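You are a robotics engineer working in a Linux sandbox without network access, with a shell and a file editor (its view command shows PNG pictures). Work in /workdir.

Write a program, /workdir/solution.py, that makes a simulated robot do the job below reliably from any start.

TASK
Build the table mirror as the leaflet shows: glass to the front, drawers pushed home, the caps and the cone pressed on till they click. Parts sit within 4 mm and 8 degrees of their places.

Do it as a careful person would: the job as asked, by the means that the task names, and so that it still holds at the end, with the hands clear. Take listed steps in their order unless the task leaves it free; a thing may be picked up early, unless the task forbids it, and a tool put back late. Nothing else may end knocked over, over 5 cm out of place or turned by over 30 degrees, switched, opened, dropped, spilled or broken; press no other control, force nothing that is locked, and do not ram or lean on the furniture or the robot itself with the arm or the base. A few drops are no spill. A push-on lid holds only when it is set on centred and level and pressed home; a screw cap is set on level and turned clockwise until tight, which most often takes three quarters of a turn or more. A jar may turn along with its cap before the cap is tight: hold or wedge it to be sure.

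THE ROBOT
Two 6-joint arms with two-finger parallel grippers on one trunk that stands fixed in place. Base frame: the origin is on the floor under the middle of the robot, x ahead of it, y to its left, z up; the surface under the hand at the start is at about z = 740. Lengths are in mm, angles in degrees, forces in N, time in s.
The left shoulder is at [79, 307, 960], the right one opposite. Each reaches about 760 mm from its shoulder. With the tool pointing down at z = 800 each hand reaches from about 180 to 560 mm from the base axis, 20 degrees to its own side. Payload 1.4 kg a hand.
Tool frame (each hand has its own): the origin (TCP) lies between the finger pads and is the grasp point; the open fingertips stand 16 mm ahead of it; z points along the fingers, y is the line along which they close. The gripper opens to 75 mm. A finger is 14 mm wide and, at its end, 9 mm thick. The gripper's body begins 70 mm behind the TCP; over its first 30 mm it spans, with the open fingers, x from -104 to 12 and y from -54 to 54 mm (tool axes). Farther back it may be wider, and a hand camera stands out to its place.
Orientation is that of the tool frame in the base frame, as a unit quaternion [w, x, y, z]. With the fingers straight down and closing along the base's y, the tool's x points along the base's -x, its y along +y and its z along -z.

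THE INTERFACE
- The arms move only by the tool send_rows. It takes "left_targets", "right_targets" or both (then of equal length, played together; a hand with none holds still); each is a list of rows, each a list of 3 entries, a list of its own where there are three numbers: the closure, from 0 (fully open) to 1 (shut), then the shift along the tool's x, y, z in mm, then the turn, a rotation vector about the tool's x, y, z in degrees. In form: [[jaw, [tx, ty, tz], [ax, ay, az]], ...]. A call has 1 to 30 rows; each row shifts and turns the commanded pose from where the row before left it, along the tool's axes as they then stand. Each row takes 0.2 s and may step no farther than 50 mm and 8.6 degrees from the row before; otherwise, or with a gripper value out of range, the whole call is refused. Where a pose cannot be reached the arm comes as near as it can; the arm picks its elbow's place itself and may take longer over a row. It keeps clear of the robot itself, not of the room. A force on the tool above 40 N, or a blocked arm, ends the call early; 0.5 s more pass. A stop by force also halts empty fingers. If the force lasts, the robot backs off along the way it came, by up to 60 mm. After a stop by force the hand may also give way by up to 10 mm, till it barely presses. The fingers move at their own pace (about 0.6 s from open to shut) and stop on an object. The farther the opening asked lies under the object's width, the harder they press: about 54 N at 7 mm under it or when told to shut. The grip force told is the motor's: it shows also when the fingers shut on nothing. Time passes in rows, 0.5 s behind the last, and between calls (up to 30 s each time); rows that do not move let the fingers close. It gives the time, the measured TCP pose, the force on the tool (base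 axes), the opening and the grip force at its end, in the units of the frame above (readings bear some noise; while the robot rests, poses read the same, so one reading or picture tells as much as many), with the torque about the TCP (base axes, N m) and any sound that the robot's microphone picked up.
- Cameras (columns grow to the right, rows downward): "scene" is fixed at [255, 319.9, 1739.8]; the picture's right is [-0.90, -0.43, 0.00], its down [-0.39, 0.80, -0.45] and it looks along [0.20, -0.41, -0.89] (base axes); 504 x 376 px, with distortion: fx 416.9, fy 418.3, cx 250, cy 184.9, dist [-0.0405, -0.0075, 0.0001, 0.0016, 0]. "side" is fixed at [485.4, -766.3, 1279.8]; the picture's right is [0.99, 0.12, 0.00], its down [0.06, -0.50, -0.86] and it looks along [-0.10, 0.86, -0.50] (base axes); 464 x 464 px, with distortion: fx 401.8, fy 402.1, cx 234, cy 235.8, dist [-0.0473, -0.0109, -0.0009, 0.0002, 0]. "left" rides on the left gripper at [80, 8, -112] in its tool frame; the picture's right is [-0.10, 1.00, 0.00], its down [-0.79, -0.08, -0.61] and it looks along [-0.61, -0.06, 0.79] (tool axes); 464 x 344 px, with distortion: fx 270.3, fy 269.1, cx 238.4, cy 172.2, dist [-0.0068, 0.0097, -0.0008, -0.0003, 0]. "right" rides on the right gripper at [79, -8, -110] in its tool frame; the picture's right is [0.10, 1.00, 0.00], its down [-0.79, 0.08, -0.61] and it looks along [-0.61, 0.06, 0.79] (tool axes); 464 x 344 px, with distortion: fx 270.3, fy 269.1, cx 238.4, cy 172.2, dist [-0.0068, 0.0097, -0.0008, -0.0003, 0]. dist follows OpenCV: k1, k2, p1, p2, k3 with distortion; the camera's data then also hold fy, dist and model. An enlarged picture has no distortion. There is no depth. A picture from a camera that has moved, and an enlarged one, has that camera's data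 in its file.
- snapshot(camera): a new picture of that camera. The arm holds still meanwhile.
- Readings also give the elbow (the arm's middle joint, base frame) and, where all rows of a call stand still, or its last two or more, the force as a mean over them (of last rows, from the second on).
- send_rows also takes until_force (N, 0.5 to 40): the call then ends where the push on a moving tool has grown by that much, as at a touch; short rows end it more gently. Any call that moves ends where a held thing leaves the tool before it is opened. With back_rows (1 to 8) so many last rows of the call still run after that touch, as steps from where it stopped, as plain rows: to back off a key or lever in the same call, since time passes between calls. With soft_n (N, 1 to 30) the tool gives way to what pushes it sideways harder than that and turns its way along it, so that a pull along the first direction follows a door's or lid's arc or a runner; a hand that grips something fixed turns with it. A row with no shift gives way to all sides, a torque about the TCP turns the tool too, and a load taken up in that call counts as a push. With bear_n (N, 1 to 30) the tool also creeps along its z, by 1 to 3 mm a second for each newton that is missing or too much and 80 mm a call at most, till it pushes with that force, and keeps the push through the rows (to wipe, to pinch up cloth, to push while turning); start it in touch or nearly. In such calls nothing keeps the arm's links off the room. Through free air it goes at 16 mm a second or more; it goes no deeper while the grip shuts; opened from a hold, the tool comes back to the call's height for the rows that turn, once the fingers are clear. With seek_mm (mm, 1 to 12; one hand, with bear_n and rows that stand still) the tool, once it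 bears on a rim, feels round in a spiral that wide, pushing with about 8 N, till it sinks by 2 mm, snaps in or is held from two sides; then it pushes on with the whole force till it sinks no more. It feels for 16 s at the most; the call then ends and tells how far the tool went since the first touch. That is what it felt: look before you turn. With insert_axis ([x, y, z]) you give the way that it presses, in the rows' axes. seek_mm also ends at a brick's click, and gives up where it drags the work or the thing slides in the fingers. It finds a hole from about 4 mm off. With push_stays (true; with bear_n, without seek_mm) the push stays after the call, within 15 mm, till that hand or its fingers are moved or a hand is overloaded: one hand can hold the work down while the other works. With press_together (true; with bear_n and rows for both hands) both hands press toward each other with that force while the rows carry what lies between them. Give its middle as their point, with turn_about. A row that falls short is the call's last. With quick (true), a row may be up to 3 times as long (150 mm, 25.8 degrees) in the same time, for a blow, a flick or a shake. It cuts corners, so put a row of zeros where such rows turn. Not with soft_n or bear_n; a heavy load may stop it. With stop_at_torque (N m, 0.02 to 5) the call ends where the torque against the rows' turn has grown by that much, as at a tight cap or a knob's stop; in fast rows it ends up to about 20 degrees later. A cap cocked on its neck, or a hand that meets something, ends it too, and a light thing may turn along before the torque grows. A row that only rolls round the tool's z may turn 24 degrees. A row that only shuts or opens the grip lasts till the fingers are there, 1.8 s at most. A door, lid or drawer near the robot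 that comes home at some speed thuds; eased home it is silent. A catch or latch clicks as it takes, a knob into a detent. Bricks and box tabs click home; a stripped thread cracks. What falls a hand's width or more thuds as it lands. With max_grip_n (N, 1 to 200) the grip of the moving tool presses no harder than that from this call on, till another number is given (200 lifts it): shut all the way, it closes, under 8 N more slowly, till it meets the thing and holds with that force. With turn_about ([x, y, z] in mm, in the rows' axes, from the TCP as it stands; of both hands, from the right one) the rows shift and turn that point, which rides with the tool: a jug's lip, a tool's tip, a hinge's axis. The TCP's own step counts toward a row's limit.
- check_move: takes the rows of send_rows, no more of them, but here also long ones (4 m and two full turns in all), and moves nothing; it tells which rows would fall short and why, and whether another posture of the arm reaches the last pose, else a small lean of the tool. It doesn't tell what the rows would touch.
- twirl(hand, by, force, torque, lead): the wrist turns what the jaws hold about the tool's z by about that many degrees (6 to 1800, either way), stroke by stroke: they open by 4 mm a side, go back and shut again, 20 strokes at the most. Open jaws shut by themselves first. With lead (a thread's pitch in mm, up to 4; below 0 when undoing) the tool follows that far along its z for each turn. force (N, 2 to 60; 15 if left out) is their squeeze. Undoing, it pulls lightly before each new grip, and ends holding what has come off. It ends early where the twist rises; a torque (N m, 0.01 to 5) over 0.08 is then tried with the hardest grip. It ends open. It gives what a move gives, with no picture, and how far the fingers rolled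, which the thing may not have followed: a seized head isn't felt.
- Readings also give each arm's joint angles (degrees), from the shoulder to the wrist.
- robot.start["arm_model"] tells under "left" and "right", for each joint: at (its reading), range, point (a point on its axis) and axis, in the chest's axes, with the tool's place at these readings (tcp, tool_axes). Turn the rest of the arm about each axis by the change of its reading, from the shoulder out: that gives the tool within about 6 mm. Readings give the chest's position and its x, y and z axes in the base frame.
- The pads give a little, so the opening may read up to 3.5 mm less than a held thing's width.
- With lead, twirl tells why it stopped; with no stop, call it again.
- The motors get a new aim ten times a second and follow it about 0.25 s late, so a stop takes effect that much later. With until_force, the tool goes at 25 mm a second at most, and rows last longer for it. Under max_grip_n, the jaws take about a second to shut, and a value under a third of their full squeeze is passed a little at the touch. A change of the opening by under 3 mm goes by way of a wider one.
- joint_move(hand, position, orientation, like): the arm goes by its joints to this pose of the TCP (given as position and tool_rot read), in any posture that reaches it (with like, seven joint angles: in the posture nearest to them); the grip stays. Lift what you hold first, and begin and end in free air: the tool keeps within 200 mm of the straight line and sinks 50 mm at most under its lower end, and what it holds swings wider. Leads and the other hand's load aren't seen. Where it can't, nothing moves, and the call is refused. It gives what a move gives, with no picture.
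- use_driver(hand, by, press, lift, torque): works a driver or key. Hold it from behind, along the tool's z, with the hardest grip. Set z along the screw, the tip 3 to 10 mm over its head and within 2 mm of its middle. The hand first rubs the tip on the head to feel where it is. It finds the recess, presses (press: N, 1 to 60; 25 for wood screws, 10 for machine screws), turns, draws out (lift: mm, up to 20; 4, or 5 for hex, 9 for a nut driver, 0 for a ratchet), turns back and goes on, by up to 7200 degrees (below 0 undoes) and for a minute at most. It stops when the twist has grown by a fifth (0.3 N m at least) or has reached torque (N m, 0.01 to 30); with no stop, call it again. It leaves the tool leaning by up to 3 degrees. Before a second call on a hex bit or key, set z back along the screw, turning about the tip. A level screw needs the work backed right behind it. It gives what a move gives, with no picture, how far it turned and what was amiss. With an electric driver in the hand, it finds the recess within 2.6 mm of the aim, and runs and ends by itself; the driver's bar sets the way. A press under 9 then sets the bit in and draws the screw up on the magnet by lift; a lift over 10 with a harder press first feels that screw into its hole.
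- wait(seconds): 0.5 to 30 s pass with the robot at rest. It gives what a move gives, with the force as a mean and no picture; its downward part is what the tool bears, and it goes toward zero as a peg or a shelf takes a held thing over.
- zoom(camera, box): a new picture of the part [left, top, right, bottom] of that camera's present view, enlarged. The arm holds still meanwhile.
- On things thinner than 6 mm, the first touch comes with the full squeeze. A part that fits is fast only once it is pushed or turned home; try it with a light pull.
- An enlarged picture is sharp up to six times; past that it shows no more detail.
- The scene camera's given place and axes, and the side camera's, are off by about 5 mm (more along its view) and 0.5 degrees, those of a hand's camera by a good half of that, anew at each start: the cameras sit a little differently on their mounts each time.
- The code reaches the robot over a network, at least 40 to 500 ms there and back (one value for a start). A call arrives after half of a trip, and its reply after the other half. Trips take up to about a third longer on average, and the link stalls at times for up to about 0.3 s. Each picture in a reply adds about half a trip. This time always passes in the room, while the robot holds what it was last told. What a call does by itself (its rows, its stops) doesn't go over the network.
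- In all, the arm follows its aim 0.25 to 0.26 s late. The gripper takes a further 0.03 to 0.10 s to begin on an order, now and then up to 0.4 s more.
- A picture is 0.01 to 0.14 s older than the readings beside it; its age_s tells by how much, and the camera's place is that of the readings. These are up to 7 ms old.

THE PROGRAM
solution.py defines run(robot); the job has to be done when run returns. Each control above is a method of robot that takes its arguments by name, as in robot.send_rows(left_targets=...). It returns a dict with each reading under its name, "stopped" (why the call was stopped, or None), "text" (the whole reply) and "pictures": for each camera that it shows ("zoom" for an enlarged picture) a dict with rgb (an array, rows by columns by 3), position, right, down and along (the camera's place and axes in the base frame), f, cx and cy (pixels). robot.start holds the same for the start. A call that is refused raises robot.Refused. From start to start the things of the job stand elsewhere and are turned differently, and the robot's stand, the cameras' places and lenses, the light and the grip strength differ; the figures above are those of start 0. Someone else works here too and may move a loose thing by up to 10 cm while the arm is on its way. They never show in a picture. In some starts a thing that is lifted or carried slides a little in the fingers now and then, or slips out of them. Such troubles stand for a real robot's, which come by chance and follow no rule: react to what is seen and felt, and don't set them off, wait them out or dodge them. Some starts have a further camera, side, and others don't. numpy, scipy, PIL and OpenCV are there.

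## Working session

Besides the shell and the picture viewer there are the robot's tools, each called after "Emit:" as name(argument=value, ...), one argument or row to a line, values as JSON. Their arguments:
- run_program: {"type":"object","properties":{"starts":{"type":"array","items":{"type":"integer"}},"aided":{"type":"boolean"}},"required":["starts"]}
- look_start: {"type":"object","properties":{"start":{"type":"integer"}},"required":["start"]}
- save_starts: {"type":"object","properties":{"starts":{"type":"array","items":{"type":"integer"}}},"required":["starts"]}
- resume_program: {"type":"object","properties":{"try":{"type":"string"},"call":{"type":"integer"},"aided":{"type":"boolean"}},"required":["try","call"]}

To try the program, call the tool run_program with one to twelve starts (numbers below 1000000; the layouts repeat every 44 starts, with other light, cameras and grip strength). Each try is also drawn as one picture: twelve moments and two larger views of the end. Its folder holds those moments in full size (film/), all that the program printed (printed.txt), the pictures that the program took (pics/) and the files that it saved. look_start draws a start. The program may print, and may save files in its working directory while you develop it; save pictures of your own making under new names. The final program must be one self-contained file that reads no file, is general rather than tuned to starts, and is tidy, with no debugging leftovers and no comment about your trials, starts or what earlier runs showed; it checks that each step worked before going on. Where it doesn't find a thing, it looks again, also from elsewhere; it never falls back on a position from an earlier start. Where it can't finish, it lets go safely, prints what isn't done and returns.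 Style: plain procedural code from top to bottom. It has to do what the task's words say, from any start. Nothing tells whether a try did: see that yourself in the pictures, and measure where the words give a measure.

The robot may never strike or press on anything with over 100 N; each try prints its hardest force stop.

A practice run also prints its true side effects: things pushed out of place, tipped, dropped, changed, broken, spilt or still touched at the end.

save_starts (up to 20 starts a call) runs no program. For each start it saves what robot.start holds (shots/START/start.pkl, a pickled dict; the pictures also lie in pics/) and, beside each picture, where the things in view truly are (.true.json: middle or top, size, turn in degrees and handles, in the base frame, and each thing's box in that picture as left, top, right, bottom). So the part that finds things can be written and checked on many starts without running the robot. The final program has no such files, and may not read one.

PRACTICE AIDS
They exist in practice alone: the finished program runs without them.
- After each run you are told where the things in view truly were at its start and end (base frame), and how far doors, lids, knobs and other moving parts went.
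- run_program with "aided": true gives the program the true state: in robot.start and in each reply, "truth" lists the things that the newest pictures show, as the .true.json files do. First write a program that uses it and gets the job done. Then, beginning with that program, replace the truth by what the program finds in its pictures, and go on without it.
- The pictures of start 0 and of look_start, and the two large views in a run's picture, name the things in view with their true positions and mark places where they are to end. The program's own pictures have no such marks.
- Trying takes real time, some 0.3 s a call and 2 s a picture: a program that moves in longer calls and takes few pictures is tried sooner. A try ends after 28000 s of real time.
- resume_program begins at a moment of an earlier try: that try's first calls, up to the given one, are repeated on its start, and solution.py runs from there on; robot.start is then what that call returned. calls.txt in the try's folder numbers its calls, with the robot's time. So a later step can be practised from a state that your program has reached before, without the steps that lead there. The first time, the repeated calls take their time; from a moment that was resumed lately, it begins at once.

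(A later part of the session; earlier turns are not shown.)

```bash
cd /workdir; sed -n 255,363p src/cell.py; cat src/parts.py
```

```text
    plain = outline(views[-1], [part], others)[2].sum() > 12
    return inv(PLACE['chest']) @ fit['move'] @ part[1], fit['score'], plain


def shift_held(T, fit):
    """Take in a fit of the held part; the mirror lies flat between the pads, which is surer than a view of its edge."""
    if fit['score'] > FOUND:
        at = inv(T) @ fit['move'] @ T @ HELD['T']
        if HELD['name'] == 'mirror':
            at = pose(turn=np.degrees(np.cross(at[:3, 1], (0, np.sign(at[1, 1]), 0)))) @ at
            at[1, 3] = 0
        HELD.update(T=at, way=dict(HELD['way'], G=inv(at)))


def find_held(T):
    """Measure in the last look's views how the held part lies in the fingers of the tool at T; it may have slid there."""
    part = load_of(HELD['hand'], T)
    others = [finger + (1.0,) for finger in gripper_at(T, read_gap(HELD['hand'])) + [TRUNK]] + screens()
    middle, aslant = middle_of(*part[0]), 6 if kind_of(HELD['name']) in ROUND else 0.6
    usual, slid = (cov_about(c, T, middle) for c in (spread(1, 0.7, 1, 0.6, 1.5, 0.6), spread(5, 0.7, 5, aslant, 9, 0.6)))
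    fit, wider = (locate(JOB['views'], part, others, cov, tries, False) for cov, tries in ((usual, 600), (slid, 3000)))
    shift_held(T, wider if wider['share'] > fit['share'] + 0.08 and wider['score'] > fit['score'] else fit)


def look_across(hand, near):
    """The holding hand's camera cannot tell well how far off things are: measure its load from this other hand."""
    view, T = zoom_on(hand, near), tool_pose(HELD['hand'])
    load = load_of(HELD['hand'], T)
    others = hands_in_view() + screens([name for name in body_of('chest') if name not in unsteady()])
    chest = locate([view], firm_body('chest'), others, spread(2.5, 2.5, 1.5, 0.3, 0.3, 0.8), 1500, False)
    if chest['score'] > FOUND:
        view['cam'] = inv(chest['move']) @ view['cam']
        ray = np.r_[3 * unit(near.mean(axis=0) - apply(T, ARM[HELD['hand']]['mount'][:3, 3])), 0, 0, 0]
        others = [finger + (2.0,) for finger in gripper_at(T, read_gap(HELD['hand']))] + screens()
        shift_held(T, locate([view], load, others, spread(0.8, 0.8, 0.8, 1, 1, 1) + np.outer(ray, ray), 1000, False))


def tune_mount(hand, cov):
    """Correct the camera's mount by where it sees the fingers; gives the covariance that is left."""
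    wide, T = take_view(hand), tool_pose(hand)
    parts = gripper_at(T, read_gap(hand))
    tips = apply(T, box((-20, 8), (-read_gap(hand) / 2 - 8, read_gap(hand) / 2 + 8), (-25, 15)))
    if cov is None:
        cov = cov_about(spread(3.5, 3.5, 3.5, 0.25, 0.25, 0.25), wide['cam'], middle_of(*parts[0]))
    fit = locate([zoom_on(hand, tips), wide], parts[:2], [parts[2] + (2.0,)], cov, 2500, False)
    if fit['share'] < 0.6:
        return cov
    ARM[hand]['mount'] = inv(T) @ inv(fit['move']) @ wide['cam']
    return 2 * fit['cov']


def fix_camera(camera, wide, view):
    """Correct a fixed camera's place by the known things; the first one, which finds the board, also by the trunk."""
    first, eye, cov = not JOB['fix'], view['cam'][:3, 3], spread(6, 6, 9, 0.5, 0.5, 0.5)
    slack, others = DOUBT.get('board', spread(10, 10, 0.05, 0.02, 0.02, 2)), [TRUNK + (15,)]
    starts = [M for _, M in search(view, [thing(name) for name in PLACE], others, eye, cov)] or [np.eye(4)]
    fit = max((match_room([view], 'board', slack, others, eye, cov, M) for M in starts), key=lambda f: f['matched'])
    fix = inv(fit['moves'][0])
    back = inv(find_ledge(dict(wide, cam=fix @ wide['cam']))) if first else np.eye(4)
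    JOB['fix'][camera], view['cam'] = back @ fix, back @ fix @ view['cam']
    PLACE['board'], DOUBT['board'] = back @ fit['moves'][1] @ PLACE['board'], spread(0.7, 0.7, 0.1, 0.03, 0.03, 0.1)


def overview(camera):
    """A fixed camera's sharp view of the board and the table round it."""
    wide = take_view(camera)
    if 'board' not in PLACE:
        PLACE['board'], wide['cast'] = find_board(wide)
        if PLACE['board'] is None:
            del PLACE['board']
            return None
    ground = apply(PLACE['board'], box(np.linspace(-370, 370, 20), np.linspace(-200, 280, 13), (0,)))
    above = apply(PLACE['board'], box((-300, 300), (-150, 150), (130,)))
    uv = project(wide, ground)[0]
    uv = uv[in_picture(wide, uv)]
    size = wide['size'] * min(1, 1.15 * wide['K'][0, 0] / project(wide, PLACE['board'][:3, 3])[1])
    counts = np.ceil((np.ptp(uv, axis=0) - 4) / (size - 4)).astype(int)
    tiles = [wide]
    for x, y, _ in box(*(np.linspace(a, b, n) for a, b, n in zip(uv.min(axis=0), uv.max(axis=0) - size, counts)), (0,)):
        corner = np.clip((x, y), 0, wide['size'] - size)
        if ((uv > corner + 6) & (uv < corner + size - 6)).all(axis=1).any():
            tiles.append(take_view(camera, np.r_[corner, corner + size]))
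    view = dict(joined(tiles, np.vstack([ground, above]), 1.2), cast=wide['cast'])
    view['cast'] = cast_seen(view, [TRUNK + (15,)] + screens())
    JOB['casts'][camera] = [view['cast']]
    if camera not in JOB['fix']:
        fix_camera(camera, wide, view)
    return dict(view, changes=changes(view, JOB['first'].setdefault(camera, view)))


def take_stock(view, names):
    """See that the named things are where they were, and search the view for the others, which may have fallen."""
    for name in [name for name in names if name in PLACE]:
        group = body_of(name)
        fit = locate([view], [thing(n) for n in group], screens(group), DOUBT[name] + leeway(name, 3, 2))
        if fit['score'] > FOUND:
            settle_on(name, fit['move'] @ PLACE[name], fit['cov'])
        elif name != 'stand':
            forget(name)
    for name in [name for name in names if name not in PLACE]:
        fallen = kind_of(name) in FALLEN and (name in DOUBT or JOB['troubles'] > 0)
        fall = JOB['drops'].get(name)
        rays = blobs(view, name, 8 if kind_of(name) in ROUND else 3 + 2 * fallen, fall, 160 + 50 * JOB['troubles'])
        seek([view], name, rays + [(fall, UP)] * (fall is not None), fallen)
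        if name not in PLACE and kind_of(name) == 'cap' and fallen:
            tops = [apply(PLACE[top], box(range(-75, 76, 15), range(-45, 46, 15), (0,))) for top in TOPS if top in PLACE]
            seek([view], name, [(spot, UP) for top in tops for spot in top], False)
        if fallen:
            UNSURE.add(name)
from shape import *


# ---------------------------------------------------------------- the parts and the gripper
# Each part's origin is the middle of its foot (a drawer's: of its front's foot; the mirror's: its centre),
# with x to the right and y to the back as seen from its front.

TABLE_Z, FELT_Z = 740.0, 748.0
UP, FRONT = np.array([0, 0, 1.0]), np.array([0, -1.0, 0])
CHEST_TOP, BAY_FLOOR, BAY_PITCH, BAY_SUNK = 52.3, 12.1, 64.0, 4.0
SOCKETS, RING, PEG = [(-74.1, 26.5), (74.1, 26.5)], (-40.1, -18.8), (50.1, -21.7)
POST_HEIGHT, FORK_DEPTH, TAB_HALF, CAP_DEPTH, DRAWER_LENGTH = 107.0, 32.0, 10.4, 9.0, 90.0
DRAWERS = {'green drawer': -BAY_PITCH, 'pink drawer': 0.0, 'purple drawer': BAY_PITCH}


def square(at, half, zs):
    return box((at[0] - half, at[0] + half), (at[1] - half, at[1] + half), zs)


def chest_shape():
    solids = [(box((-98, 98), (-50, 50), (9, CHEST_TOP)), 'white'),
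              (turned([(3.8, CHEST_TOP), (3.8, CHEST_TOP + 7.2)], PEG, 12), 'white')]
    solids += [(square(at, 11.2, (CHEST_TOP, 74.2)), 'gold') for at in SOCKETS]
    lines = [(quad((x - 30.15, x + 30.15), (-50,), (11.9, 49.6)), FRONT) for x in DRAWERS.values()]
    lines += [(square(at, 8.5, (74.2,))[[0, 1, 3, 2]], UP) for at in SOCKETS]
    outward = circle(1, 0, n=32)
    for radius, facing in ((25.2, outward), (22.9, -outward)):
        lines += [(circle(radius, CHEST_TOP + 4, RING, 32), UP), (circle(radius, CHEST_TOP, RING, 32), facing)]
    return dict(make_shape(solids, lines), feet=9.0)


def drawer_shape(colour):
    tray = np.vstack([box((-28.9, 28.9), (3, 87), (0, 31.2)), box((-28, 28), (DRAWER_LENGTH,), (2.5, 31.2))])
    return make_shape([(box((-29, 29), (0, 3), (0, 34)), colour), (tray, colour),
                       (along_y(turned([(6.5, -13), (6.5, -6.7)], n=16), 17), 'gold'),
                       (along_y(turned([(3.4, -6.7), (3.4, 0)], n=12), 17), 'gold')],
                      [(quad((-26, 26), (3.3, DRAWER_LENGTH - 3), (31.2,)), UP), (box((-29, 29), (0,), (3,)), FRONT)],
                      skin_step=4)


def post_shape():
    fork = POST_HEIGHT - FORK_DEPTH
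    tines = [np.vstack([box((-6.9, 6.9), (s * 3.1, s * 6.9), (fork, POST_HEIGHT - 3)),
                        box((-6.9, 6.9), (s * 5.7, s * 6.9), (POST_HEIGHT,))]) for s in (-1, 1)]
    return make_shape([(p, 'gold') for p in [square((0, 0), 6.9, (0, fork))] + tines], step=1.0, skin_step=3)


def fork_shape():
    """A post with only those edges that tell its ends and its sides apart: the slot, and the seams at the tines' feet."""
    fork = POST_HEIGHT - FORK_DEPTH
    lines = [(box((-5.5, 5.5), (s * 6.9,), (fork,)), s * -FRONT) for s in (-1, 1)]
    lines += [(quad((s * 6.9,), (-3.1, 3.1), (fork, POST_HEIGHT - 3))[[k, k - 1]], (s, 0, 0)) for s in (-1, 1) for k in (0, 1, 3)]
    shape = make_shape([(square((0, 0), 6.9, (0, POST_HEIGHT)), 'gold')], lines, step=0.5)
    return edges_where(shape, (shape['n1'] == shape['n2']).all(axis=1))


def mirror_shape():
    tabs = [(box((s * 55, s * 80.5), (-2.35, 2.35), (-TAB_HALF, TAB_HALF)), 'rose') for s in (-1, 1)]
    shape = make_shape([(along_y(turned([(56.6, -4.9), (56.6, 4.9)], n=48)), 'rose')] + tabs,
                       [(along_y(circle(51.1, -4.9, n=48)), FRONT)], skin_step=3)
    glass = (shape['skin'][:, 1] < -4.8) & (np.hypot(shape['skin'][:, 0], shape['skin'][:, 2]) < 52)
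    shape['skin_colour'][glass] = ''
    return shape


def stand_shape():
    solids = [(box((-83.7, 83.7), (-62, 62), (0, 3.5)), 'white')]
    for s in (-1, 1):
        xs = (s * 74.2 - 7.8, s * 74.2 + 7.8)
        solids += [(square((s * 40, -45), 13, (3.5, 21.6)), 'wood'), (box(xs, (32.2, 57.8), (3.5, 52)), 'wood'),
                   (box(xs, (32.2, 40.9), (52, 66)), 'wood'), (box(xs, (49.1, 57.8), (52, 66)), 'wood')]
    return make_shape(solids, [(square((s * 40, -45), 9, (21.6,))[[0, 1, 3, 2]], UP) for s in (-1, 1)])


def finger_shape(side):
    """A finger whose pad lies in y = 0; only its outline is trusted."""
    rings = [box((a, b), (0, side * y), (z,)) for z, a, b, y in (
        (14.6, -2.5, 5, 2.8), (12, -6.9, 7, 2.8), (-4, -19.5, 7.7, 4.4), (-24, -31.4, 8.6, 9.6), (-48, -48, 10, 18.9),
        (-68, -66, 11, 21))]
    heel = box((-102, 11), (0, side * 21), (-68, -52))
    shape = make_shape([(np.vstack(pair), 'black') for pair in zip(rings, rings[1:])] + [(heel, '')], step=1.0)
    shape['sharp'][:] = False
    return edges_beyond(shape, 2, -44)


def finger_hull(side):
    """The space that a finger keeps for itself: it touches things as if its hollow back were filled."""
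    return make_shape([(np.vstack([box((-8, 7), (0, side * 8), (15,)), box((-100, 11), (0, side * 21), (-68, -57))]), '')],
                      step=4, skin_step=30)


def all_shapes():
    shapes = {name: drawer_shape(name.split()[0]) for name in DRAWERS}
    shapes.update(
        chest=chest_shape(), post=post_shape(), fork=fork_shape(), mirror=mirror_shape(), stand=stand_shape(),
        board=make_shape([(box((-296.8, 296.8), (-146.8, 146.8), (-0.1, 0)), 'felt')], step=3, skin_step=15),
        cap=make_shape([(turned([(13.2, 0), (13.4, 12), (11.4, 17.5), (8.3, 20.2), (2, 22)]), 'white')],
                       [(circle(10.6, 0), -UP)], 1, 2),
        cone=make_shape([(turned([(11.9, 0), (11.95, 8.8), (2.2, 49.2)]), 'yellow')], step=1, skin_step=2),
        dish=make_shape([(turned([(22.05, 0.1), (22.05, 15.8)], n=32), 'blue')], [(circle(19, 15.8, n=32), UP)], 1, 3),
        palm=make_shape([(box((-104, 9), (-54, 54), (-100, -68)), ''), (square((-44, 0), 30, (-205, -100)), '')],
                        step=5, skin_step=30),
        bracket=make_shape([(box((-14, 85), (-14, 14), (-132, -120)), '')], step=5, skin_step=30),
        camera=make_shape([(square((0, 0), 13, (-26, 0)), '')], step=5),
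        fingers=(finger_shape(1), finger_shape(-1)), hulls=(finger_hull(1), finger_hull(-1)),
        ledge=edges_beyond(make_shape([(box((0, 162.5), (-430, 430), (800, 860)), '')], step=4, skin_step=500), 0, 162),
        trunk=make_shape([(box((-150, 160), (-430, 430), (800, 860)), '')]
                         + [(turned([(48, 860), (48, 1010)], (60, y), 12), '') for y in (-300, 300)], step=200, skin_step=500))
    return shapes


SHAPES = all_shapes()


ROUND = ('dish', 'cone', 'cap')
SEATS = {'cone': [pose(PEG + (CHEST_TOP,))], 'dish': [pose(RING + (CHEST_TOP,))],
         'post': [pose(at + (CHEST_TOP,)) for at in SOCKETS],
         'mirror': [pose((0, SOCKETS[0][1], CHEST_TOP + POST_HEIGHT - FORK_DEPTH + TAB_HALF))],
         'cap': [pose(at + (CHEST_TOP + POST_HEIGHT - CAP_DEPTH,)) for at in SOCKETS],
         **{name: [pose((x, BAY_SUNK - 50, BAY_FLOOR))] for name, x in DRAWERS.items()}}
ABOUT = pose(turn=(0, 0, 180))
STAND_SEATS = {'mirror': [pose((0, 45, 64))], 'post': [pose((x, -45, 3.5)) for x in (-40, 40)]}
TOPS = {'chest': CHEST_TOP, 'stand': 3.5}     # what a part may fall on
# colour, width and height of the patch that gives a thing away
PATCHES = {'chest': ('white', 100, 45), 'stand': ('white', 110, 4), 'drawer': (None, 60, 18), 'dish': ('blue', 40, 9),
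           'cone': ('yellow', 22, 18), 'cap': ('white', 24, 13), 'post': ('gold', 50, 10), 'mirror': ('rose', 120, 10)}
# the turns from upright in which a part may lie after a fall
FALLEN = {'drawer': [(0, 90, 0), (0, -90, 0), (180, 0, 0), (-90, 0, 0)], 'dish': [(90, 0, 0), (180, 0, 0)],
          'cone': [(103.5, 0, 0)], 'cap': [(113, 0, 0), (140, 0, 0), (180, 0, 0)], 'mirror': [(90, 0, 0), (-90, 0, 0)],
          'post': [(90, 0, 0), (0, 90, 0), (70, 0, 0), (50, 0, 0), (30, 0, 0)]}


def kind_of(name):
    return name.rstrip(' 12').split()[-1]


def shape_of(name):
    return SHAPES[name.rstrip(' 12')]


def seats_of(name):
    """Where on the chest a part belongs."""
    return SEATS[name.rstrip(' 12')]


def gripper_at(T, gap, fingers='fingers'):
    """The two fingers and the palm as (shape, pose)."""
    return [(SHAPES[fingers][0], T @ pose((0, gap / 2, 0))), (SHAPES[fingers][1], T @ pose((0, -gap / 2, 0))),
            (SHAPES['palm'], T)]
```

```bash
cd /workdir; cat src/plan.py
```

```text
from move import *


# ---------------------------------------------------------------- choosing hand, grip and place

DRAWER_OUT = 42.0     # how far a drawer still stands out when the fingers let go of it
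CLEAR = 7.0           # how far before its seat's mouth a part is lined up
DEPTH = {'drawer': DRAWER_LENGTH - DRAWER_OUT, 'cone': 7.2, 'dish': 4.0, 'post': 22.0, 'mirror': FORK_DEPTH, 'cap': CAP_DEPTH}


def grip(at, heading, pitch, width, cost, seats=True, back=48):
    """A way to hold a part, with the pads' middle at a point of it; the hand stands back so far to look."""
    return {'G': tool_down(at, heading, pitch) @ pose((0, 0, -3)), 'pitch': pitch, 'width': width, 'cost': cost,
            'seats': seats, 'back': pose((0, 0, -back))}


def tips_of(pitch):
    """The fingers' lowest corner, from the pads' middle."""
    return apply(tool_down((0, 0, 0), 0, pitch), (7 * np.sign(pitch), 0, 13))


def grips_of(kind):
    if kind == 'chest':
        return [grip(at + (68,), heading, pitch, 22.4, abs(pitch - 10) / 30 + (heading % 180 == 0) * 0.6)
                for at in SOCKETS for heading in (0, 90, 180, 270) for pitch in (-12, 0, 12, 24, 36)]
    if kind == 'drawer':
        return ([grip((0, 4 + pitch / 4, 21), 90, pitch, 58, abs(pitch - 30) / 20 + max(21 - pitch, 0) / 3, back=72 - pitch / 3)
                 for pitch in range(-6, 45, 6)]
                + [grip((0, y, 17), heading, pitch, 58, abs(pitch - 15) / 30 + abs(y - 45) / 60, False)
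                   for y in (18, 45, 72) for heading in (90, -90) for pitch in (-12, 0, 15, 30, 40)]
                + [grip(at, heading + turn, pitch, 3, 3, False) for turn in (0, 180) for pitch in (0, 15, 30, 40)
                   for at, heading in (((0, 88.5, 24), 0), ((-27.5, 45, 24), 90), ((27.5, 45, 24), 90))])
    if kind == 'post':
        return [grip((0, 0, 66), heading, pitch, 13.8, abs(pitch - 24) / 20 + heading / 900)
                for heading in (0, 90) for pitch in (0, 12, 24, 36, 48)]
    if kind == 'mirror':
        return [grip(rot((0, side * angle, 0)) @ (0, 0, 46), 90 + 90 * side, pitch, 9.8, abs(angle) / 40 + (pitch < 0) * 0.5)
                for side in (-1, 1) for pitch, angle in ((-30, 0), (-30, -25), (-15, 0), (0, 0), (15, 0), (30, 0), (30, 25),
                                                         (45, 20), (45, 40), (56, 40))]
    tips, width = {'dish': (6.5, 44.2), 'cone': (3.5, 23.8), 'cap': (2.0, 26.6)}[kind]
    return [grip((0, 0, tips) - tips_of(pitch) * (pitch > 25, 0, 1), 0, pitch, width, abs(pitch - 12) / 25)
            for pitch in (-12, -5, 3, 12, 22, 30, 37, 44)]


GRIPS = {kind_of(name): grips_of(kind_of(name)) for name in PARTS}


# how far up its axis a part that lies anyhow may be taken, and the directions across it, each as long as it is wide
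SPANS = {'dish': ([(0, 0, 9)], circle(44, 0)), 'cone': ([(0, 0, 5)], circle(23.7, 0)), 'cap': ([(0, 0, 8)], circle(26.5, 0)),
         'post': (box((0,), (0,), (58, 16, 92)), [(13.8, 0, 0), (-13.8, 0, 0), (0, 13.8, 0), (0, -13.8, 0)]),
         'drawer': ([(0, 42, 16)], [(58, 0, 0), (-58, 0, 0), (0, 0, 31.2), (0, 0, -31.2)])}


def rough_turns(name):
    """The turns in which a part that lies anyhow may be taken, with their costs: a post swings round as the fingers close."""
    angles = np.array((0, -17, 17, -34, 34) if kind_of(name) == 'post' and lies_flat(name) else (0,))
    part, middle = PLACE[name], middle_of(*thing(name))
    return np.array([inv(part) @ motion(np.r_[0, 0, 0, angle * UP], middle) @ part for angle in angles]), (angles / 16) ** 2


def rough_grips(name):
    """The ways in reach to take a part however it lies: across it, with the fingertips just clear of what it lies on."""
    part, ways = PLACE[name], []
    ats, spans = SPANS.get(kind_of(name), ([], []))
    for (k, at), span, pitch in product(enumerate(ats), spans, range(-40, 57, 8)):
        y, width = part[:3, :3] @ unit(span), np.linalg.norm(span)
        T = tool_down(apply(part, at), np.degrees(np.arctan2(-y[0], y[1])), pitch, np.degrees(np.arcsin(y[2])))
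        T = shifted(T @ pose((0, 0, -3)), 5 * UP)
        turned_tools = part @ rough_turns(name)[0] @ inv(part) @ T
        if abs(y[2]) < 0.4 and any(np.isfinite(reach_cost(hand, [turned_tools] * 2)).any() for hand in SIDE):
            fingers = gripper_at(T, width + 20, 'hulls')[:2]
            room = min(over_ground(fingers), room_round(fingers, set(PLACE) - set(TOPS)))
            way = grip(at, 0, pitch, width, abs(pitch - 8) / 30 + 8 * abs(y[2]) + 3 * bool(k), kind_of(name) == 'post' and not k)
            ways.append(dict(way, G=inv(part) @ shifted(T, np.clip(3.5 - room, 0, 8) * UP)))
    return ways


def twins(name):
    """The turns of a part that leave it the same."""
    step = 15 if kind_of(name) in ROUND else 180 if kind_of(name) == 'post' else 360
    return np.array([pose(turn=(0, 0, yaw)) for yaw in range(0, 360, step)])


def pick_turns(name):
    """The turns in which a part may be taken, with their costs.

    The mirror may rock into the grip; a small part may be taken aslant, and then higher up for the lower finger's sake.
    """
    leans = np.array({'mirror': (0, 5, 9, 12, 15), 'cone': (0, -10, 10), 'cap': (0, -10, 10)}.get(kind_of(name), (0,)))
    rise = 0.4 * UP * (name != 'mirror')
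    turns = np.array([twin @ pose(rise * abs(lean), (lean, 0, 0)) for lean in leans for twin in twins(name)])
    return turns, np.repeat((leans / 6) ** 2, len(twins(name)))


def lift_of(name, T):
    """The shift that frees a part at pose T."""
    if name == 'mirror':
        return T[..., :3, 2] * np.where(T[..., 2, 3:] > FELT_Z + 100, FORK_DEPTH + CLEAR, 22)
    return UP * (27 if kind_of(name) == 'post' else 20)


def opening(name, way):
    return min(75, way['width'] + (38 if name == 'mirror' or (kind_of(name) == 'post' and lies_flat(name)) else 20))


def along(T, shift):
    out = np.array(T)
    out[..., :3, 3] += shift
    return out


def reach_cost(hand, poses):
    """Cost of coming near the joints' limits, the trunk or the table, and of a stretched arm, which is unsteady."""
    joints = [joints_for(hand, T) for T in poses]
    margin = np.min([margin_of(q) for q in joints], axis=0)
    stretch = np.maximum(44 - np.minimum(joints[0][..., 2], joints[1][..., 2]), 0)
    corners = np.array([ARM[hand]['mount'][:, 3], (11, -58, -62, 1), (11, 58, -62, 1), (12, 0, 0, 1)]).T
    by_trunk = tool_down((250, 60 * SIDE[hand], 790), 0, 10)
    misread = max(((by_trunk - forward(hand, joints_for(hand, by_trunk))) @ corners)[0].mean() - 3, 0)
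    room = np.min([np.maximum(T[..., 0, :] @ corners - misread - (190, 176, 176, 176), T[..., 2, :] @ corners - 873).min(axis=-1)
                   for T in poses], axis=0)
    lowest = np.array([(-104, y, -68, 1) for y in (-54, 54)] + [ARM[hand]['mount'] @ (0, -13, z, 1) for z in (0, -26)]).T
    aloft = (poses[0][..., 2, :] @ lowest).min(axis=-1) > FELT_Z + 8
    cost = (np.maximum(14 - margin, 0) ** 2 + np.maximum(14 - room, 0) ** 2 + 1.5 * stretch ** 2) / 40
    return np.where((margin > 0) & (room > 0) & aloft, cost, np.inf)


def stops_of(part, way, shift):
    """Tool poses at a part's pose (or poses): holding it, with it shifted clear, and standing back from it."""
    T = part @ way['G']
    return T, along(T, shift), T @ way['back']


def room_cost(room):
    return np.inf if room < 2.5 else max(14 - room, 0) ** 2 / 25


def out_of_sight(hand, T, spot, but):
    """Whether another thing stands between the spot and the camera of the hand at T."""
    eye = apply(T, ARM[hand]['mount'][:3, 3])
    return any(hidden_by(shape, at, eye, spot[None], grow)[0] for shape, at, grow in screens(but, 4.0))


def pick_room(hand, name, way, part):
    stops = stops_of(part, way, lift_of(name, part))
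    room = min(min(room_round(hand_at(hand, T, gap), [name]), arm_room(hand, T), trunk_room(hand, T),
                   over_ground(hand_at(hand, T, 0)[2:]) - 6)
               for T, gap in zip(stops + stops[:1], (opening(name, way), way['width'], opening(name, way), way['width'])))
    return min(room, 6) if out_of_sight(hand, stops[2], stops[0][:3, 3], [name]) else room


def place_room(hand, name, way, part, shift, onto):
    stops, shape, own = stops_of(part, way, shift), shape_of(name), body_of(name)
    hands = [hand_at(hand, T, min(75, way['width'] + 10)) for T in stops]
    room = min(min(room_round(pieces[2:], own), arm_room(hand, T, own), trunk_room(hand, T), over_ground(pieces[2:]) - 6,
                   room_round(pieces[:2], own + onto), room_round(pieces[:2], own) + 7 * bool(onto))
               for T, pieces in zip(stops, hands))
    holders = onto + list(SEATED) if onto else ['stand'] * (name == 'mirror')
    room = min(room, room_round([(shape, part), (shape, along(part, shift))], own + holders))
    screened = out_of_sight(hand, stops[1], part[:3, 3] + shift, own + ['chest', 'post 1', 'post 2'] * bool(onto))
    return min(room, 4) if screened else room


def reach_table(parts, shift, ways):
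    """Cost of reaching each pose of a part with each hand and grip."""
    return np.array([[reach_cost(hand, stops_of(parts, way, shift)) for way in ways] for hand in SIDE])


def plan_carry(name, goals, costs, shift, onto=(), then=None, rough=False):
    """The best hand, grip, turn to take the part in and goal to bring it to (along -shift), or None.

    then gives a further cost for a goal; it is asked only about the promising ones.
    After troubles, chance has a say, so that the same one is not met again.
    """
    in_hand, rough = HELD.get('name') == name, rough or lies_flat(name)
    ways = [HELD['way']] if in_hand else rough_grips(name) if rough else GRIPS[kind_of(name)]
    ways = [way for way in ways if way['seats'] or not onto]
    if not ways or not len(goals):
        return None
    if in_hand:
        turns, taking = [np.eye(4)], np.array([[[0.0 if hand == HELD['hand'] else np.inf]] for hand in SIDE])
    else:
        turns, turn_costs = rough_turns(name) if rough else pick_turns(name)
        starts = PLACE[name] @ turns
        taking = reach_table(starts, lift_of(name, starts), ways) + turn_costs + [[way['cost']] for way in ways]
        taking += np.random.default_rng(JOB['troubles']).random(taking.shape) * min(JOB['troubles'], 3)
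    leaving = reach_table(goals, shift, ways) + costs
    checked, asked = set(), []
    while len(checked) < (1200 if rough else 400):
        total = taking.min(axis=2) + leaving.min(axis=2)
        h, w = np.unravel_index(total.argmin(), total.shape)
        hand, i, j = list(SIDE)[h], taking[h, w].argmin(), leaving[h, w].argmin()
        if np.isinf(total[h, w]):
            break
        if not in_hand and ('take', h, w, i) not in checked:
            checked.add(('take', h, w, i))
            taking[h, w, i] += room_cost(pick_room(hand, name, ways[w], starts[i]))
        elif ('leave', h, w, j) not in checked:
            checked.add(('leave', h, w, j))
            leaving[h, w, j] += room_cost(place_room(hand, name, ways[w], goals[j], shift, list(onto)))
        elif then and j not in asked:
            asked.append(j)
            further = max(then(goals[j]) - costs[j] - 1.5, 0)
            leaving[:, :, alike(goals, goals[j], 0.1, 35)] += min(further, 5)
            leaving[:, :, j] += max(further - 5, 0)
            if len(asked) == 15:
                leaving[:, :, np.setdiff1d(np.arange(len(goals)), asked)] = np.inf
        else:
            return {'hand': hand, 'way': ways[w], 'turn': turns[i], 'goal': goals[j], 'cost': total[h, w]}
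    return None


def free_room(name, poses, but=(), outline_pts=None):
    """How far a part at each pose would lie from the other things; below 0 where it is off the board."""
    cell, corner, board = 3.0, np.array([-420.0, -330.0]), inv(PLACE['board'])
    free = np.ones((220, 280), np.uint8)
    for other in PLACE:
        if other not in ('board', name, *but):
            pts = (apply(board @ PLACE[other], shape_of(other)['corners'])[:, :2] - corner) / cell
            cv2.fillConvexPoly(free, cv2.convexHull(pts.round().astype(np.int32)), 0)
    distance = np.minimum(cv2.distanceTransform(free, cv2.DIST_L2, 5), 300) * cell
    own = shape_of(name)['probes'] if outline_pts is None else outline_pts
    own = own[np.unique(np.round(apply(poses[0], own)[:, :2] / 12), axis=0, return_index=True)[1]]
    pts = ((board @ poses)[:, :2] @ np.c_[own, np.ones(len(own))].T).transpose(0, 2, 1)
    i, j = np.clip((pts - corner) / cell, 0, (279, 219)).round().astype(int).transpose(2, 0, 1)
    off_board = (np.abs(pts) > (294, 144)).any(axis=(1, 2))
    return np.where(off_board & (outline_pts is None), -1, distance[j, i].min(axis=1))


def board_poses(step, yaws):
    spots = box(np.arange(-270, 271, step), np.arange(-120, 121, step), (0,))
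    return PLACE['board'] @ np.array([pose(p, (0, 0, yaw)) for p in spots for yaw in yaws])


LANE = box(np.linspace(-110, 110, 20), np.linspace(-175, 55, 20), (0,))     # what the work needs round the chest


def lane_of(chest):
    return apply(chest, LANE)


def entry_of(name, seat):
    """Where the hand lets go of a part that goes to this seat, and the shift that has it clear of the seat."""
    clear = DEPTH[kind_of(name)] + CLEAR
    return (seat @ pose((0, -DRAWER_OUT - BAY_SUNK, 3)), FRONT * clear) if name in DRAWERS else (seat, UP * clear)


def work_costs(chests):
    """Cost of reaching all the open seats for each pose of the chest."""
    total = 0
    for name in [name for name in PARTS[1:] if name not in SEATED and name in PLACE]:
        ways = [way for way in GRIPS[kind_of(name)] if way['seats']]
        turns, turn_costs = pick_turns(name)
        starts = PLACE[name] @ turns
        taking = (reach_table(starts, lift_of(name, starts), ways) + turn_costs).min(axis=2)
        if kind_of(name) not in STAND_SEATS or lies_flat(name):
            taking = np.minimum(taking, 5)
        entry, shift = entry_of(name, seats_of(name)[-name.endswith('2')])
        goals = chests[:, None] @ entry @ twins(name)[::1 + (kind_of(name) in ROUND)]
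        leaving = reach_table(goals, chests[:, None, :3, :3] @ shift, ways).min(axis=3)
        total = total + np.minimum((leaving + (taking + [way['cost'] for way in ways])[:, :, None]).min(axis=(0, 1)), 60)
    return total


def askew(poses):
    """Cost of facing away from the robot."""
    return 3 * (1 + poses[:, 1, 0]) + 25 * np.maximum(poses[:, 1, 0] + 0.45, 0)


def chest_costs(poses, least_room, extra=0):
    """How ill each pose of the chest suits the work: all seats should be in easy reach, with room in front."""
    room = free_room('chest', poses, ['dish', *SEATED])
    by_drawers = free_room('chest', poses, [name for name in PLACE if name not in DRAWERS or name in SEATED])
    lane = free_room('chest', poses, ['dish', *DRAWERS, *SEATED], LANE)
    in_front = sum(free_room('chest', poses, [n for n in PLACE if n != name or n in SEATED], LANE) < 3 for name in DRAWERS)
    costs = np.where(room < least_room, np.inf, np.maximum(22 - room, 0) ** 2 / 40 + np.maximum(45 - by_drawers, 0) ** 2 / 100
                     + (lane < 3) * 5 + 2 * in_front ** 2 + askew(poses) + extra
                     + np.maximum(210 - poses[:, 0] @ (0, -185, 0, 1), 0) ** 2 / 40 * (not DONE >= set(DRAWERS)))
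    chosen = np.argsort(costs)[:min(500, np.isfinite(costs).sum())]
    work = np.full(len(poses), np.inf)
    work[chosen] = work_costs(poses[chosen])
    return costs + work


def crowding(chest):
    """What the stand and the small parts add to the cost of bringing the drawers to a chest at this pose."""
    places, total = dict(PLACE), 0
    for name in ['dish', *DRAWERS, *SEATED]:
        PLACE.pop(name, None)
    PLACE['chest'], ways = chest, [way for way in GRIPS['drawer'] if way['seats']]
    for name in [name for name in DRAWERS if name not in SEATED]:
        entry, shift = entry_of(name, seats_of(name)[0])
        goal, shift, best = chest @ entry, chest[:3, :3] @ shift, 60
        costs = reach_table(goal[None], shift, ways)[..., 0] + [way['cost'] for way in ways]
        for h, w in zip(*np.unravel_index(np.argsort(costs, axis=None), costs.shape)):
            if costs[h, w] < best - 0.5:
                best = min(best, costs[h, w] + room_cost(place_room(list(SIDE)[h], name, ways[w], goal, shift, ['chest'])))
        total += best - min(costs.min(), 60)
    PLACE.update(places)
    return total


def chest_places():
    """Poses for the chest on the board, with their costs; places that have proved cramped, or are by a fallen part, cost more."""
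    poses = board_poses(12, range(-60, 61, 10))
    distances = (np.linalg.norm(poses[:, :2, 3] - middle_of(*thing(name))[:2] + (40, 0), axis=1) for name in filter(lies_flat, PLACE))
    costs = chest_costs(poses, 5, sum(np.maximum(260 - distance, 0) / 6 for distance in distances)
                        + sum(12 * alike(poses, cramped, 0.3, 40) for cramped in JOB['tight']))
    asked = np.zeros(len(poses), bool)
    for _ in range(25):
        if asked[costs.argmin()]:
            break
        near = alike(poses, poses[costs.argmin()], 0.1, 18) & ~asked
        costs[near] += crowding(poses[costs.argmin()])
        asked |= near
    return poses[asked], costs[asked]


def whereabouts(name):
    return held_pose() if HELD.get('name') == name else PLACE[name]


def spare_poses(name, avoid=None):
    """Free poses for putting a part by, on the board or in the stand, with their costs."""
    kind = kind_of(name)
    if kind == 'mirror':
        poses = PLACE['stand'] @ STAND_SEATS[kind][0] @ np.array([np.eye(4), ABOUT]) if 'stand' in PLACE else np.zeros((0, 4, 4))
        room = np.array([room_round([(shape_of(name), T)], [name, 'stand']) for T in poses])
    else:
        poses = board_poses(30, (0,) if kind in ROUND else range(0, 360, 30))
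        room = free_room(name, poses, SEATED if name == 'chest' else ())
    middles = (poses @ np.r_[shape_of(name)['middle'], 1])[:, :3]
    costs = np.maximum(30 - room, 0) ** 2 / 100 + np.linalg.norm(middles - middle_of(shape_of(name), whereabouts(name)), axis=1) / 150
    if avoid is not None and kind != 'mirror':
        distance = np.linalg.norm(middles[:, None, :2] - avoid[None, :, :2], axis=2).min(axis=1)
        costs += np.clip(shape_of(name)['radius'] + 22 - distance, 0, 40) / 2
    keep = room > 8
    return (poses[keep][:, None] @ twins(name)).reshape(-1, 4, 4), np.repeat(costs[keep], len(twins(name)))


RIGHTS_ITSELF = {'drawer': 42, 'dish': 45, 'cone': 24, 'cap': 30}     # the tilt from which a part falls back on its foot


def plan_rescue(name):
    """A plan to put a part by as upright as can be; else across the arm's reach, where the wrist can right it next."""
    shape, now, safe = shape_of(name), whereabouts(name), RIGHTS_ITSELF.get(kind_of(name), 0)
    tilt, flank, goals, costs = tilt_of(now), 112 if kind_of(name) == 'cap' else 100, [], []
    options = {(min(angle, tilt), tuple(unit(np.cross(now[:3, 2], UP) + 0.05 * now[:3, 0]))) for angle in (0, safe / 2, safe, flank, 180)}
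    if tilt > 160 and kind_of(name) in ROUND:
        options = [(flank + more, s * np.cross(UP, toward_shoulder(hand, now))) for more in (-10, 2) for s in (-1, 1) for hand in SIDE]
    for left, axis in options:
        T = pose(turn=(tilt - left) * np.array(axis)) @ now
        T = shifted(T, -np.r_[middle_of(shape, T)[:2], apply(T, shape['corners'])[:, 2].min()])
        poses = board_poses(40, range(0, 360, 15)) @ T
        room = free_room(name, poses)
        poses, room = poses[room > 15], room[room > 15]
        outward = poses[:, :2, 3] - np.c_[np.full(len(poses), BASE_X), np.sign(poses[:, 1, 3]) * BASE_Y]
        reach, lengthwise = np.linalg.norm(outward, axis=1), np.abs(np.sum(unit(outward) * poses[:, :2, 2], axis=1))
        goals.append(poses)
        costs.append(np.maximum(60 - room, 0) ** 2 / 400 + np.abs(reach - 380) / 60
                     + (left / 15 if left <= safe else 10 + left / 30 + 6 * lengthwise))
    return plan_carry(name, np.vstack(goals), np.concatenate(costs), 20 * UP, rough=True)


def plan_detour(name, goals, costs, shift, onto=()):
    """A plan to put the part by where it can be taken again for one of the goals."""
    poses, spare_costs = spare_poses(name)
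    if not len(poses) or lies_flat(name):
        return None
    ways = [way for way in GRIPS[kind_of(name)] if way['seats'] or not onto]
    onward = (reach_table(goals, shift, ways) + costs).min(axis=2) + [way['cost'] for way in ways]
    onward = (reach_table(poses, lift_of(name, poses), ways) + onward[:, :, None]).min(axis=(0, 1))
    if kind_of(name) in ROUND:
        onward = np.repeat(onward.reshape(-1, len(twins(name))).min(axis=1), len(twins(name)))

    def then(spot):
        places, held = dict(PLACE), dict(HELD)
        PLACE[name] = spot
        HELD.clear()
        plan = plan_carry(name, goals, costs, shift, onto)
        PLACE.pop(name)
        PLACE.update(places)
        HELD.update(held)
        return plan['cost'] + spare_costs[np.abs(poses - spot).sum(axis=(1, 2)).argmin()] if plan else np.inf

    return plan_carry(name, poses, spare_costs + onward, 20 * UP, then=then)
```

```bash
cd /workdir; sed -n 1,330p src/job.py
```

```text
from plan import *

MOST_TROUBLES = 12

# ---------------------------------------------------------------- getting to know the table

def loose():
    """The things that should lie on the table, the big ones first."""
    names = ['chest', *DRAWERS, 'stand', 'mirror', 'post 1', 'post 2', 'dish', 'cone', 'cap 1', 'cap 2']
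    return [name for name in names if name not in SEATED and name != HELD.get('name')]


def survey():
    """Park the arms and find the things with the fixed cameras."""
    park_both()
    names = loose()
    for camera in [camera for camera in ('scene', 'side') if camera in JOB['robot'].start['pictures']]:
        view = overview(camera) if names else None
        if view is not None:
            take_stock(view, names)
            note_elbow_room()
        names = [name for name in names if name not in PLACE]
    if 'board' not in PLACE:
        raise Trouble('the felt board is not found')


def calibrate(hand):
    """Learn where the hand and its camera truly are from looks at the board."""
    s, cov, good = SIDE[hand], None, 0
    park(OTHER[hand])
    for x, y, heading, gap in ((190, -20, 15, 75), (70, -40, 55, 52), (170, -60, -20, 75), (120, 0, 35, 75), (220, -70, 0, 75)):
        T = viewpoint(hand, apply(PLACE['board'], (-s * x, y, 20)), (310, 340, 280), [-s * heading], (6, 16, 26))
        if T is None:
            continue
        ARM[hand]['gap'] = gap
        travel(hand, T)
        if good < 2:
            cov = tune_mount(hand, cov)
        good += look(hand) == 'found'
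        if good == 3:
            ARM[hand]['tuned'] = True
            return
    raise Trouble(f'the {hand} camera cannot make out the board')


def require(*names):
    """Search with the hands' cameras for those of the things that the fixed cameras do not show."""
    for hand, s in SIDE.items():
        for x, y, heading in ((0, -60, 30), (0, 110, 50), (200, 110, 0), (200, -70, 0), (330, 0, -45), (-130, 0, 70)):
            missing = [name for name in names if name not in PLACE and name != HELD.get('name')]
            if not missing:
                return
            T = viewpoint(hand, apply(PLACE['board'], (-s * x, y, 0)), (300, 360), -s * (heading + np.array([0, 25, -25])))
            if T is not None and HELD.get('hand', hand) == hand:
                go_to_look(hand, T)
                if look(hand) == 'found':
                    take_stock(JOB['views'][0], missing)
                    note_elbow_room()
    missing = [name for name in names if name not in PLACE and name != HELD.get('name')]
    if missing:
        PHANTOMS.clear()
        raise Trouble('not found: ' + ', '.join(missing))


def views_round(spot, headings, count):
    """Hands and poses for looking at a spot from different sides; the hand that is out already comes first."""
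    hands, views = sorted(SIDE, key=lambda hand: -np.abs(read_joints(hand) - PARKED).max()), []
    for heading in headings:
        poses = ((hand, viewpoint(hand, spot, (260, 310, 380), heading + np.array([0, 12, -12]), (12, 24, 0, 36))) for hand in hands)
        views += [view for view in poses if view[1] is not None][:1]
        if len(views) == count:
            break
    return views


def go_to_look(hand, T):
    park(OTHER[hand])
    ARM[hand]['gap'] = 75
    travel(hand, T)


def examine(name):
    """Look closely, from two sides, at how a part lies."""
    spot, views = middle_of(*thing(name)), []
    for hand, T in views_round(spot, (30, -30, 70, -70, 0, 110, -110), 4):
        if len(views) < 2 and not out_of_sight(hand, T, spot, [name]):
            go_to_look(hand, T)
            if look(hand, near=spot + (shape_of(name)['radius'] + 12) * box((-0.8, 0.8), (-0.8, 0.8), (-0.5, 0.5))) == 'found':
                views.append(JOB['views'][-1])
    UNSURE.discard(name)
    if views:
        seek(views, name, [(spot, UP)], True)
    if name not in PLACE:
        PHANTOMS.append(spot)
        raise Trouble(f'the {name} is not where it seemed to be')


# ---------------------------------------------------------------- taking and putting down

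# the corners with which a part enters its seat
LEADING = {'drawer': box((-29, 29), (DRAWER_LENGTH,), (0, 31)), 'post': square((0, 0), 7, (0, 22)),
           'mirror': box((-80, 80), (0,), (-TAB_HALF,))}


def take(name, plan, lift=None):
    hand, way = plan['hand'], plan['way']

    def stops():
        part = PLACE[name] @ plan['turn']
        return stops_of(part, way, lift_of(name, part) if lift is None else lift)

    park(OTHER[hand])
    ARM[hand]['gap'] = opening(name, way)
    for _ in range(4):
        travel(hand, stops()[2])
        verdict = look(hand, name, apply(stops()[0], box((-25, 25), (-35, 35), (-15, 15))), True)
        if verdict != 'found' and JOB.get('missed') != name:
            JOB['missed'] = name
            UNSURE.update({name} - {'chest'})
            raise Trouble(f'the {name} is not seen where it was')
        if np.less(gap_between(tool_pose(hand), stops()[2]), (9, 5)).all():
            break
    JOB['missed'] = None
    if reach_cost(hand, stops()) > plan['cost'] + 5:
        raise Trouble(f'the {name} lies too far out for this grip')
    ARM[hand]['way out'] = stops()[2]
    met = slide(hand, stops()[2] @ pose((0, 0, 3)), stops()[0] @ pose((0, 0, -7)), step=8, until_force=18)
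    if not met:
        look(hand, name)
    held, lifted, _ = stops()
    if met or not move_to(hand, held, 5):
        UNSURE.update({name} - {'chest'})
        raise Trouble(f'the hand met something on its way to the {name}')
    play(hand, [[1.0, [0, 0, 0], [0, 0, 0]]], max_grip_n=60 if name == 'chest' else 40)
    if not max(way['width'] - 5.5, 1.0) < read_gap(hand) < way['width'] + (4 if name == 'mirror' else 2.5):
        PHANTOMS.extend([middle_of(*thing(name))] * (verdict != 'found'))
        forget(name)
        raise Trouble(f'the fingers did not close on the {name}')
    off = inv(tool_pose(hand)) @ held
    off = pose(off[:3, 3] * (1, 0, 1), rotvec(off) * (0, 1, 0))
    HELD.update(hand=hand, name=name, T=off @ inv(way['G']), taken=off @ inv(way['G']), way=way)
    forget(name)
    ARM[hand]['way out'] = lifted
    slide(hand, lifted, step=7)


def see_place(onto, near=()):
    """Look at the held part and its place; the chest is watched by the free hand too, whose view is the wider."""
    hand, place = HELD['hand'], 'chest' if onto else 'stand' if HELD['name'] == 'mirror' else 'board'
    unwatched = bool(onto) and look(OTHER[hand], 'chest', anew=True) != 'found'
    if look(hand, place, near, unwatched) != 'found' and unwatched:
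        raise Trouble(f"the place for the {HELD['name']} is not where it was")
    if onto and len(near) and not unwatched:
        look_across(OTHER[hand], near)


def approach(goal, shift, onto=()):
    """Bring the held part before its goal, along -shift; goal gives the part's pose from what is known at the time."""
    hand, name = HELD['hand'], HELD['name']

    def tool():
        return shifted(goal(), shift + 6 * unit(shift)) @ inv(HELD['T'])

    park(OTHER[hand])
    travel(hand, stand_off(hand, tool()))
    if onto:
        watch(tool())
    see_place(onto)
    if (np.isinf(reach_cost(hand, stops_of(goal(), HELD['way'], shift)))
            or place_room(hand, name, HELD['way'], goal(), shift, list(onto)) < 0):
        raise Trouble(f'the {name} cannot be put there as it lies in the fingers')
    travel(hand, tool())


def line_up(goal, shift, spots, onto=(), rough=False):
    """Hold the part clear of its goal by the shift, and correct by sight till these spots of it are true."""
    hand, out = HELD['hand'], unit(shift)
    for tries in range(4):
        see_place(onto, np.vstack([apply(goal(), spots), apply(held_pose(), spots)]))
        T = shifted(goal(), shift) @ inv(HELD['T'])
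        ARM[hand]['way out'] = shifted(T, 3 * out)
        off = np.linalg.norm(np.cross(apply(held_pose(), spots) - apply(goal(), spots), out), axis=1).max()
        if tries == 3 or (off < 1.3 and tries) or (off < 3 and rough):
            return
        slide(hand, shifted(T, 3 * out), shifted(T, -2 * out), step=3)


def insert(part, shift, beyond, limit, radius):
    """Ease the held part to this pose, and so far beyond, circling at the mouth so that it does not catch there.

    A part that bears on a rim from above skids away from the shoulder, so the circle draws toward that.
    Ends where the arm stays behind by more than the limit; gives the way that the part has still to go.
    """
    hand, T, out = HELD['hand'], part @ inv(HELD['T']), unit(shift)
    depth = np.linalg.norm(shift) - CLEAR
    u, inward = unit(np.cross(out, (1, 2, 3))), out[2] * toward_shoulder(hand, T)
    stops = [shifted(T, out * (depth + 2 - 6.5 * s) + inward * max(0.4, 3 * s - 1.2)
                     + radius * min(1, 6 * s, 6 - 6 * s) * (u * np.cos(19 * s) + np.cross(out, u) * np.sin(19 * s)))
             for s in np.linspace(0, 1, 22)]
    for left in np.linspace(max(depth - 7, -beyond), -beyond, 1 + int(np.ceil(max(depth - 9, 0) / 16))):
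        lag = -push(hand, *stops, shifted(T, left * out)) @ out
        stops = []
        if lag > limit:
            break
    return left + lag


def hook_in(part):
    """Set the held dish into its ring: one edge first, along to the wall, then level. Gives the way still to go."""
    hand, T = HELD['hand'], part @ inv(HELD['T'])

    def tipped(toward, angle, shift, height):
        edge = part[:3, 3] + 22 * toward
        return motion(np.r_[shift * toward + height * UP, angle * np.cross(UP, toward)], edge) @ T

    ahead = unit(np.cross(T[:3, 1], UP))
    toward = max(ahead, -ahead, key=lambda way: margin_of(joints_for(hand, tipped(way, 9, -4, 2))))
    path = ((9, -4, 8), (9, -4, 1), (9, 3.5, 1), (3, 3, 0.5), (0, 1.5, -1.5))
    return -1.5 - push(hand, *(tipped(toward, *stop) for stop in path), step=5)[2]


def let_go():
    """Take the push off the part, open the fingers and stand back."""
    hand, way = HELD['hand'], HELD['way']
    if ARM[hand].get('aim') is not None:
        slide(hand, tool_pose(hand), step=2)
    HELD.clear()
    ARM[hand]['way out'] = tool_pose(hand) @ way['back']
    set_gap(hand, way['width'] + 10)
    slide(hand, ARM[hand]['way out'], step=9)


def stand_mirror(seat, lift):
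    """Ease the held mirror back into this seat of the stand; gives its pose there."""
    for aside in np.outer((0, 0, 1.5, -1.5), FRONT):
        line_up(lambda: PLACE['stand'] @ shifted(seat, aside), lift, LEADING['mirror'])
        if insert(PLACE['stand'] @ shifted(seat, aside), lift, 1.5, 5, 1.5) < 7:
            return PLACE['stand'] @ seat
        slide(HELD['hand'], ARM[HELD['hand']]['way out'], step=4)
    raise Trouble('the mirror does not go back into the stand')


def put_down(goal):
    hand, name, lift = HELD['hand'], HELD['name'], lift_of(HELD['name'], goal)
    approach(lambda: goal, lift)
    if name == 'mirror':
        goal = stand_mirror(inv(PLACE['stand']) @ goal, lift)
    else:
        low = shifted(goal, max(2 - over_ground(hand_at(hand, goal @ inv(HELD['T']), read_gap(hand))[:2]), 0) * UP)
        line_up(lambda: low, lift, shape_of(name)['corners'], rough=True)
        push(hand, shifted(low, 0.8 * lift) @ inv(HELD['T']), shifted(low, -1.5 * UP) @ inv(HELD['T']))
    let_go()
    PLACE[name] = goal
    settle_on(name, goal, leeway(name, 2, 2) + spread(0, 0, 1, 0.5, 0.5, 0))
    if tilt_of(goal) > 3:
        examine(name)
    elif look(hand, name, apply(goal, shape_of(name)['corners']), True) in ('gone', 'unclear'):
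        raise Trouble(f'the {name} does not stand where it was put')


def put_by(name, avoid=None):
    """Put a part, which may be in the hand already, at a free place and facing the robot as far as may be."""
    if HELD and HELD['name'] != name:
        put_by(HELD['name'], avoid)
    goals, costs = spare_poses(name, avoid)
    plan = None if lies_flat(name) else plan_carry(name, goals, costs + askew(goals) * (kind_of(name) not in ROUND), 20 * UP)
    plan = plan or (plan_rescue(name) if name != 'chest' else None)
    if plan is None:
        JOB['cramped'] = True
        raise Trouble(f'the {name} cannot be put by')
    if not HELD:
        take(name, plan)
    put_down(plan['goal'])


def fetch(name, goals, costs, shift, onto=()):
    """Take a part so that it can be brought to one of the goals, putting it by on the way if need be."""
    if HELD and HELD['name'] != name:
        put_by(HELD['name'], lane_of(PLACE['chest']) if onto else None)
    for detours in range(5):
        plan = plan_carry(name, goals, costs, shift, onto)
        awkward = plan is None or (plan['cost'] > np.min(costs) + 7 and not detours)
        detour = plan_detour(name, goals, costs, shift, onto) if awkward else None
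        if detour and (plan is None or detour['cost'] + 2 < plan['cost']):
            plan = detour
        if plan is None and (lies_flat(name) or not detours and (HELD or kind_of(name) not in STAND_SEATS)):
            put_by(name)
            continue
        if plan is None:
            break
        if not HELD:
            take(name, plan)
        if plan is not detour:
            return plan['goal']
        put_down(plan['goal'])
    JOB['cramped'] = bool(onto)
    raise Trouble(f'the {name} cannot be brought to its place')


# ---------------------------------------------------------------- checking the parts on the chest

SURE = 0.45     # the score from which one view of a part is enough
# how a part may lie off its seat (spreads along and about the chest's axes)
PLAY = {'drawer': (0.7, 4, 0.25, 0.3, 0.3, 0.7), 'cone': (2, 2, 2, 3, 3, 0.01), 'dish': (2, 2, 1.5, 4, 4, 0.01),
        'post': (1, 1, 3, 1.5, 1.5, 1), 'mirror': (4, 0.8, 1.5, 2, 1, 0.7), 'cap': (2, 2, 2.5, 3, 3, 0.01)}
# how far off its seat it may be seen
GOOD_ENOUGH = {'drawer': (4, 2, 4), 'cone': (4, 4, 5), 'dish': (3.5, 3.5, 3), 'post': (4, 4, 4),
               'mirror': (2.5, 5, 5), 'cap': (4.5, 4.5, 6)}


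def seat_near(name, at):
    """The seat for a part that is nearest to this pose on the chest."""
    seats = [seat @ turn for seat in seats_of(name) for turn in twins(name)]
    return min(seats, key=lambda seat: sum(gap_between(seat, at)))


def settled(name, at):
    """The seat of a part that was measured at this pose; the mirror and the drawers keep what they have of their play."""
    seat = seat_near(name, at)
    free = {'mirror': (1, 0, 0), 'drawer': (0, at[1, 3] < seat[1, 3], 0)}.get(kind_of(name), 0)
    return shifted(seat, (at - seat)[:3, 3] * free)


def sits_well(name, at):
    seat = seat_near(name, at)
    off = middle_of(shape_of(name), at) - middle_of(shape_of(name), seat)
    if name in DRAWERS and off[1] > 0:     # it cannot have passed its stop
        off[1] /= 3
    turn = tilt_of(at) if kind_of(name) in ROUND else gap_between(seat, at)[1]
    return np.linalg.norm(off / GOOD_ENOUGH[kind_of(name)]) < 1 and turn < 6
```

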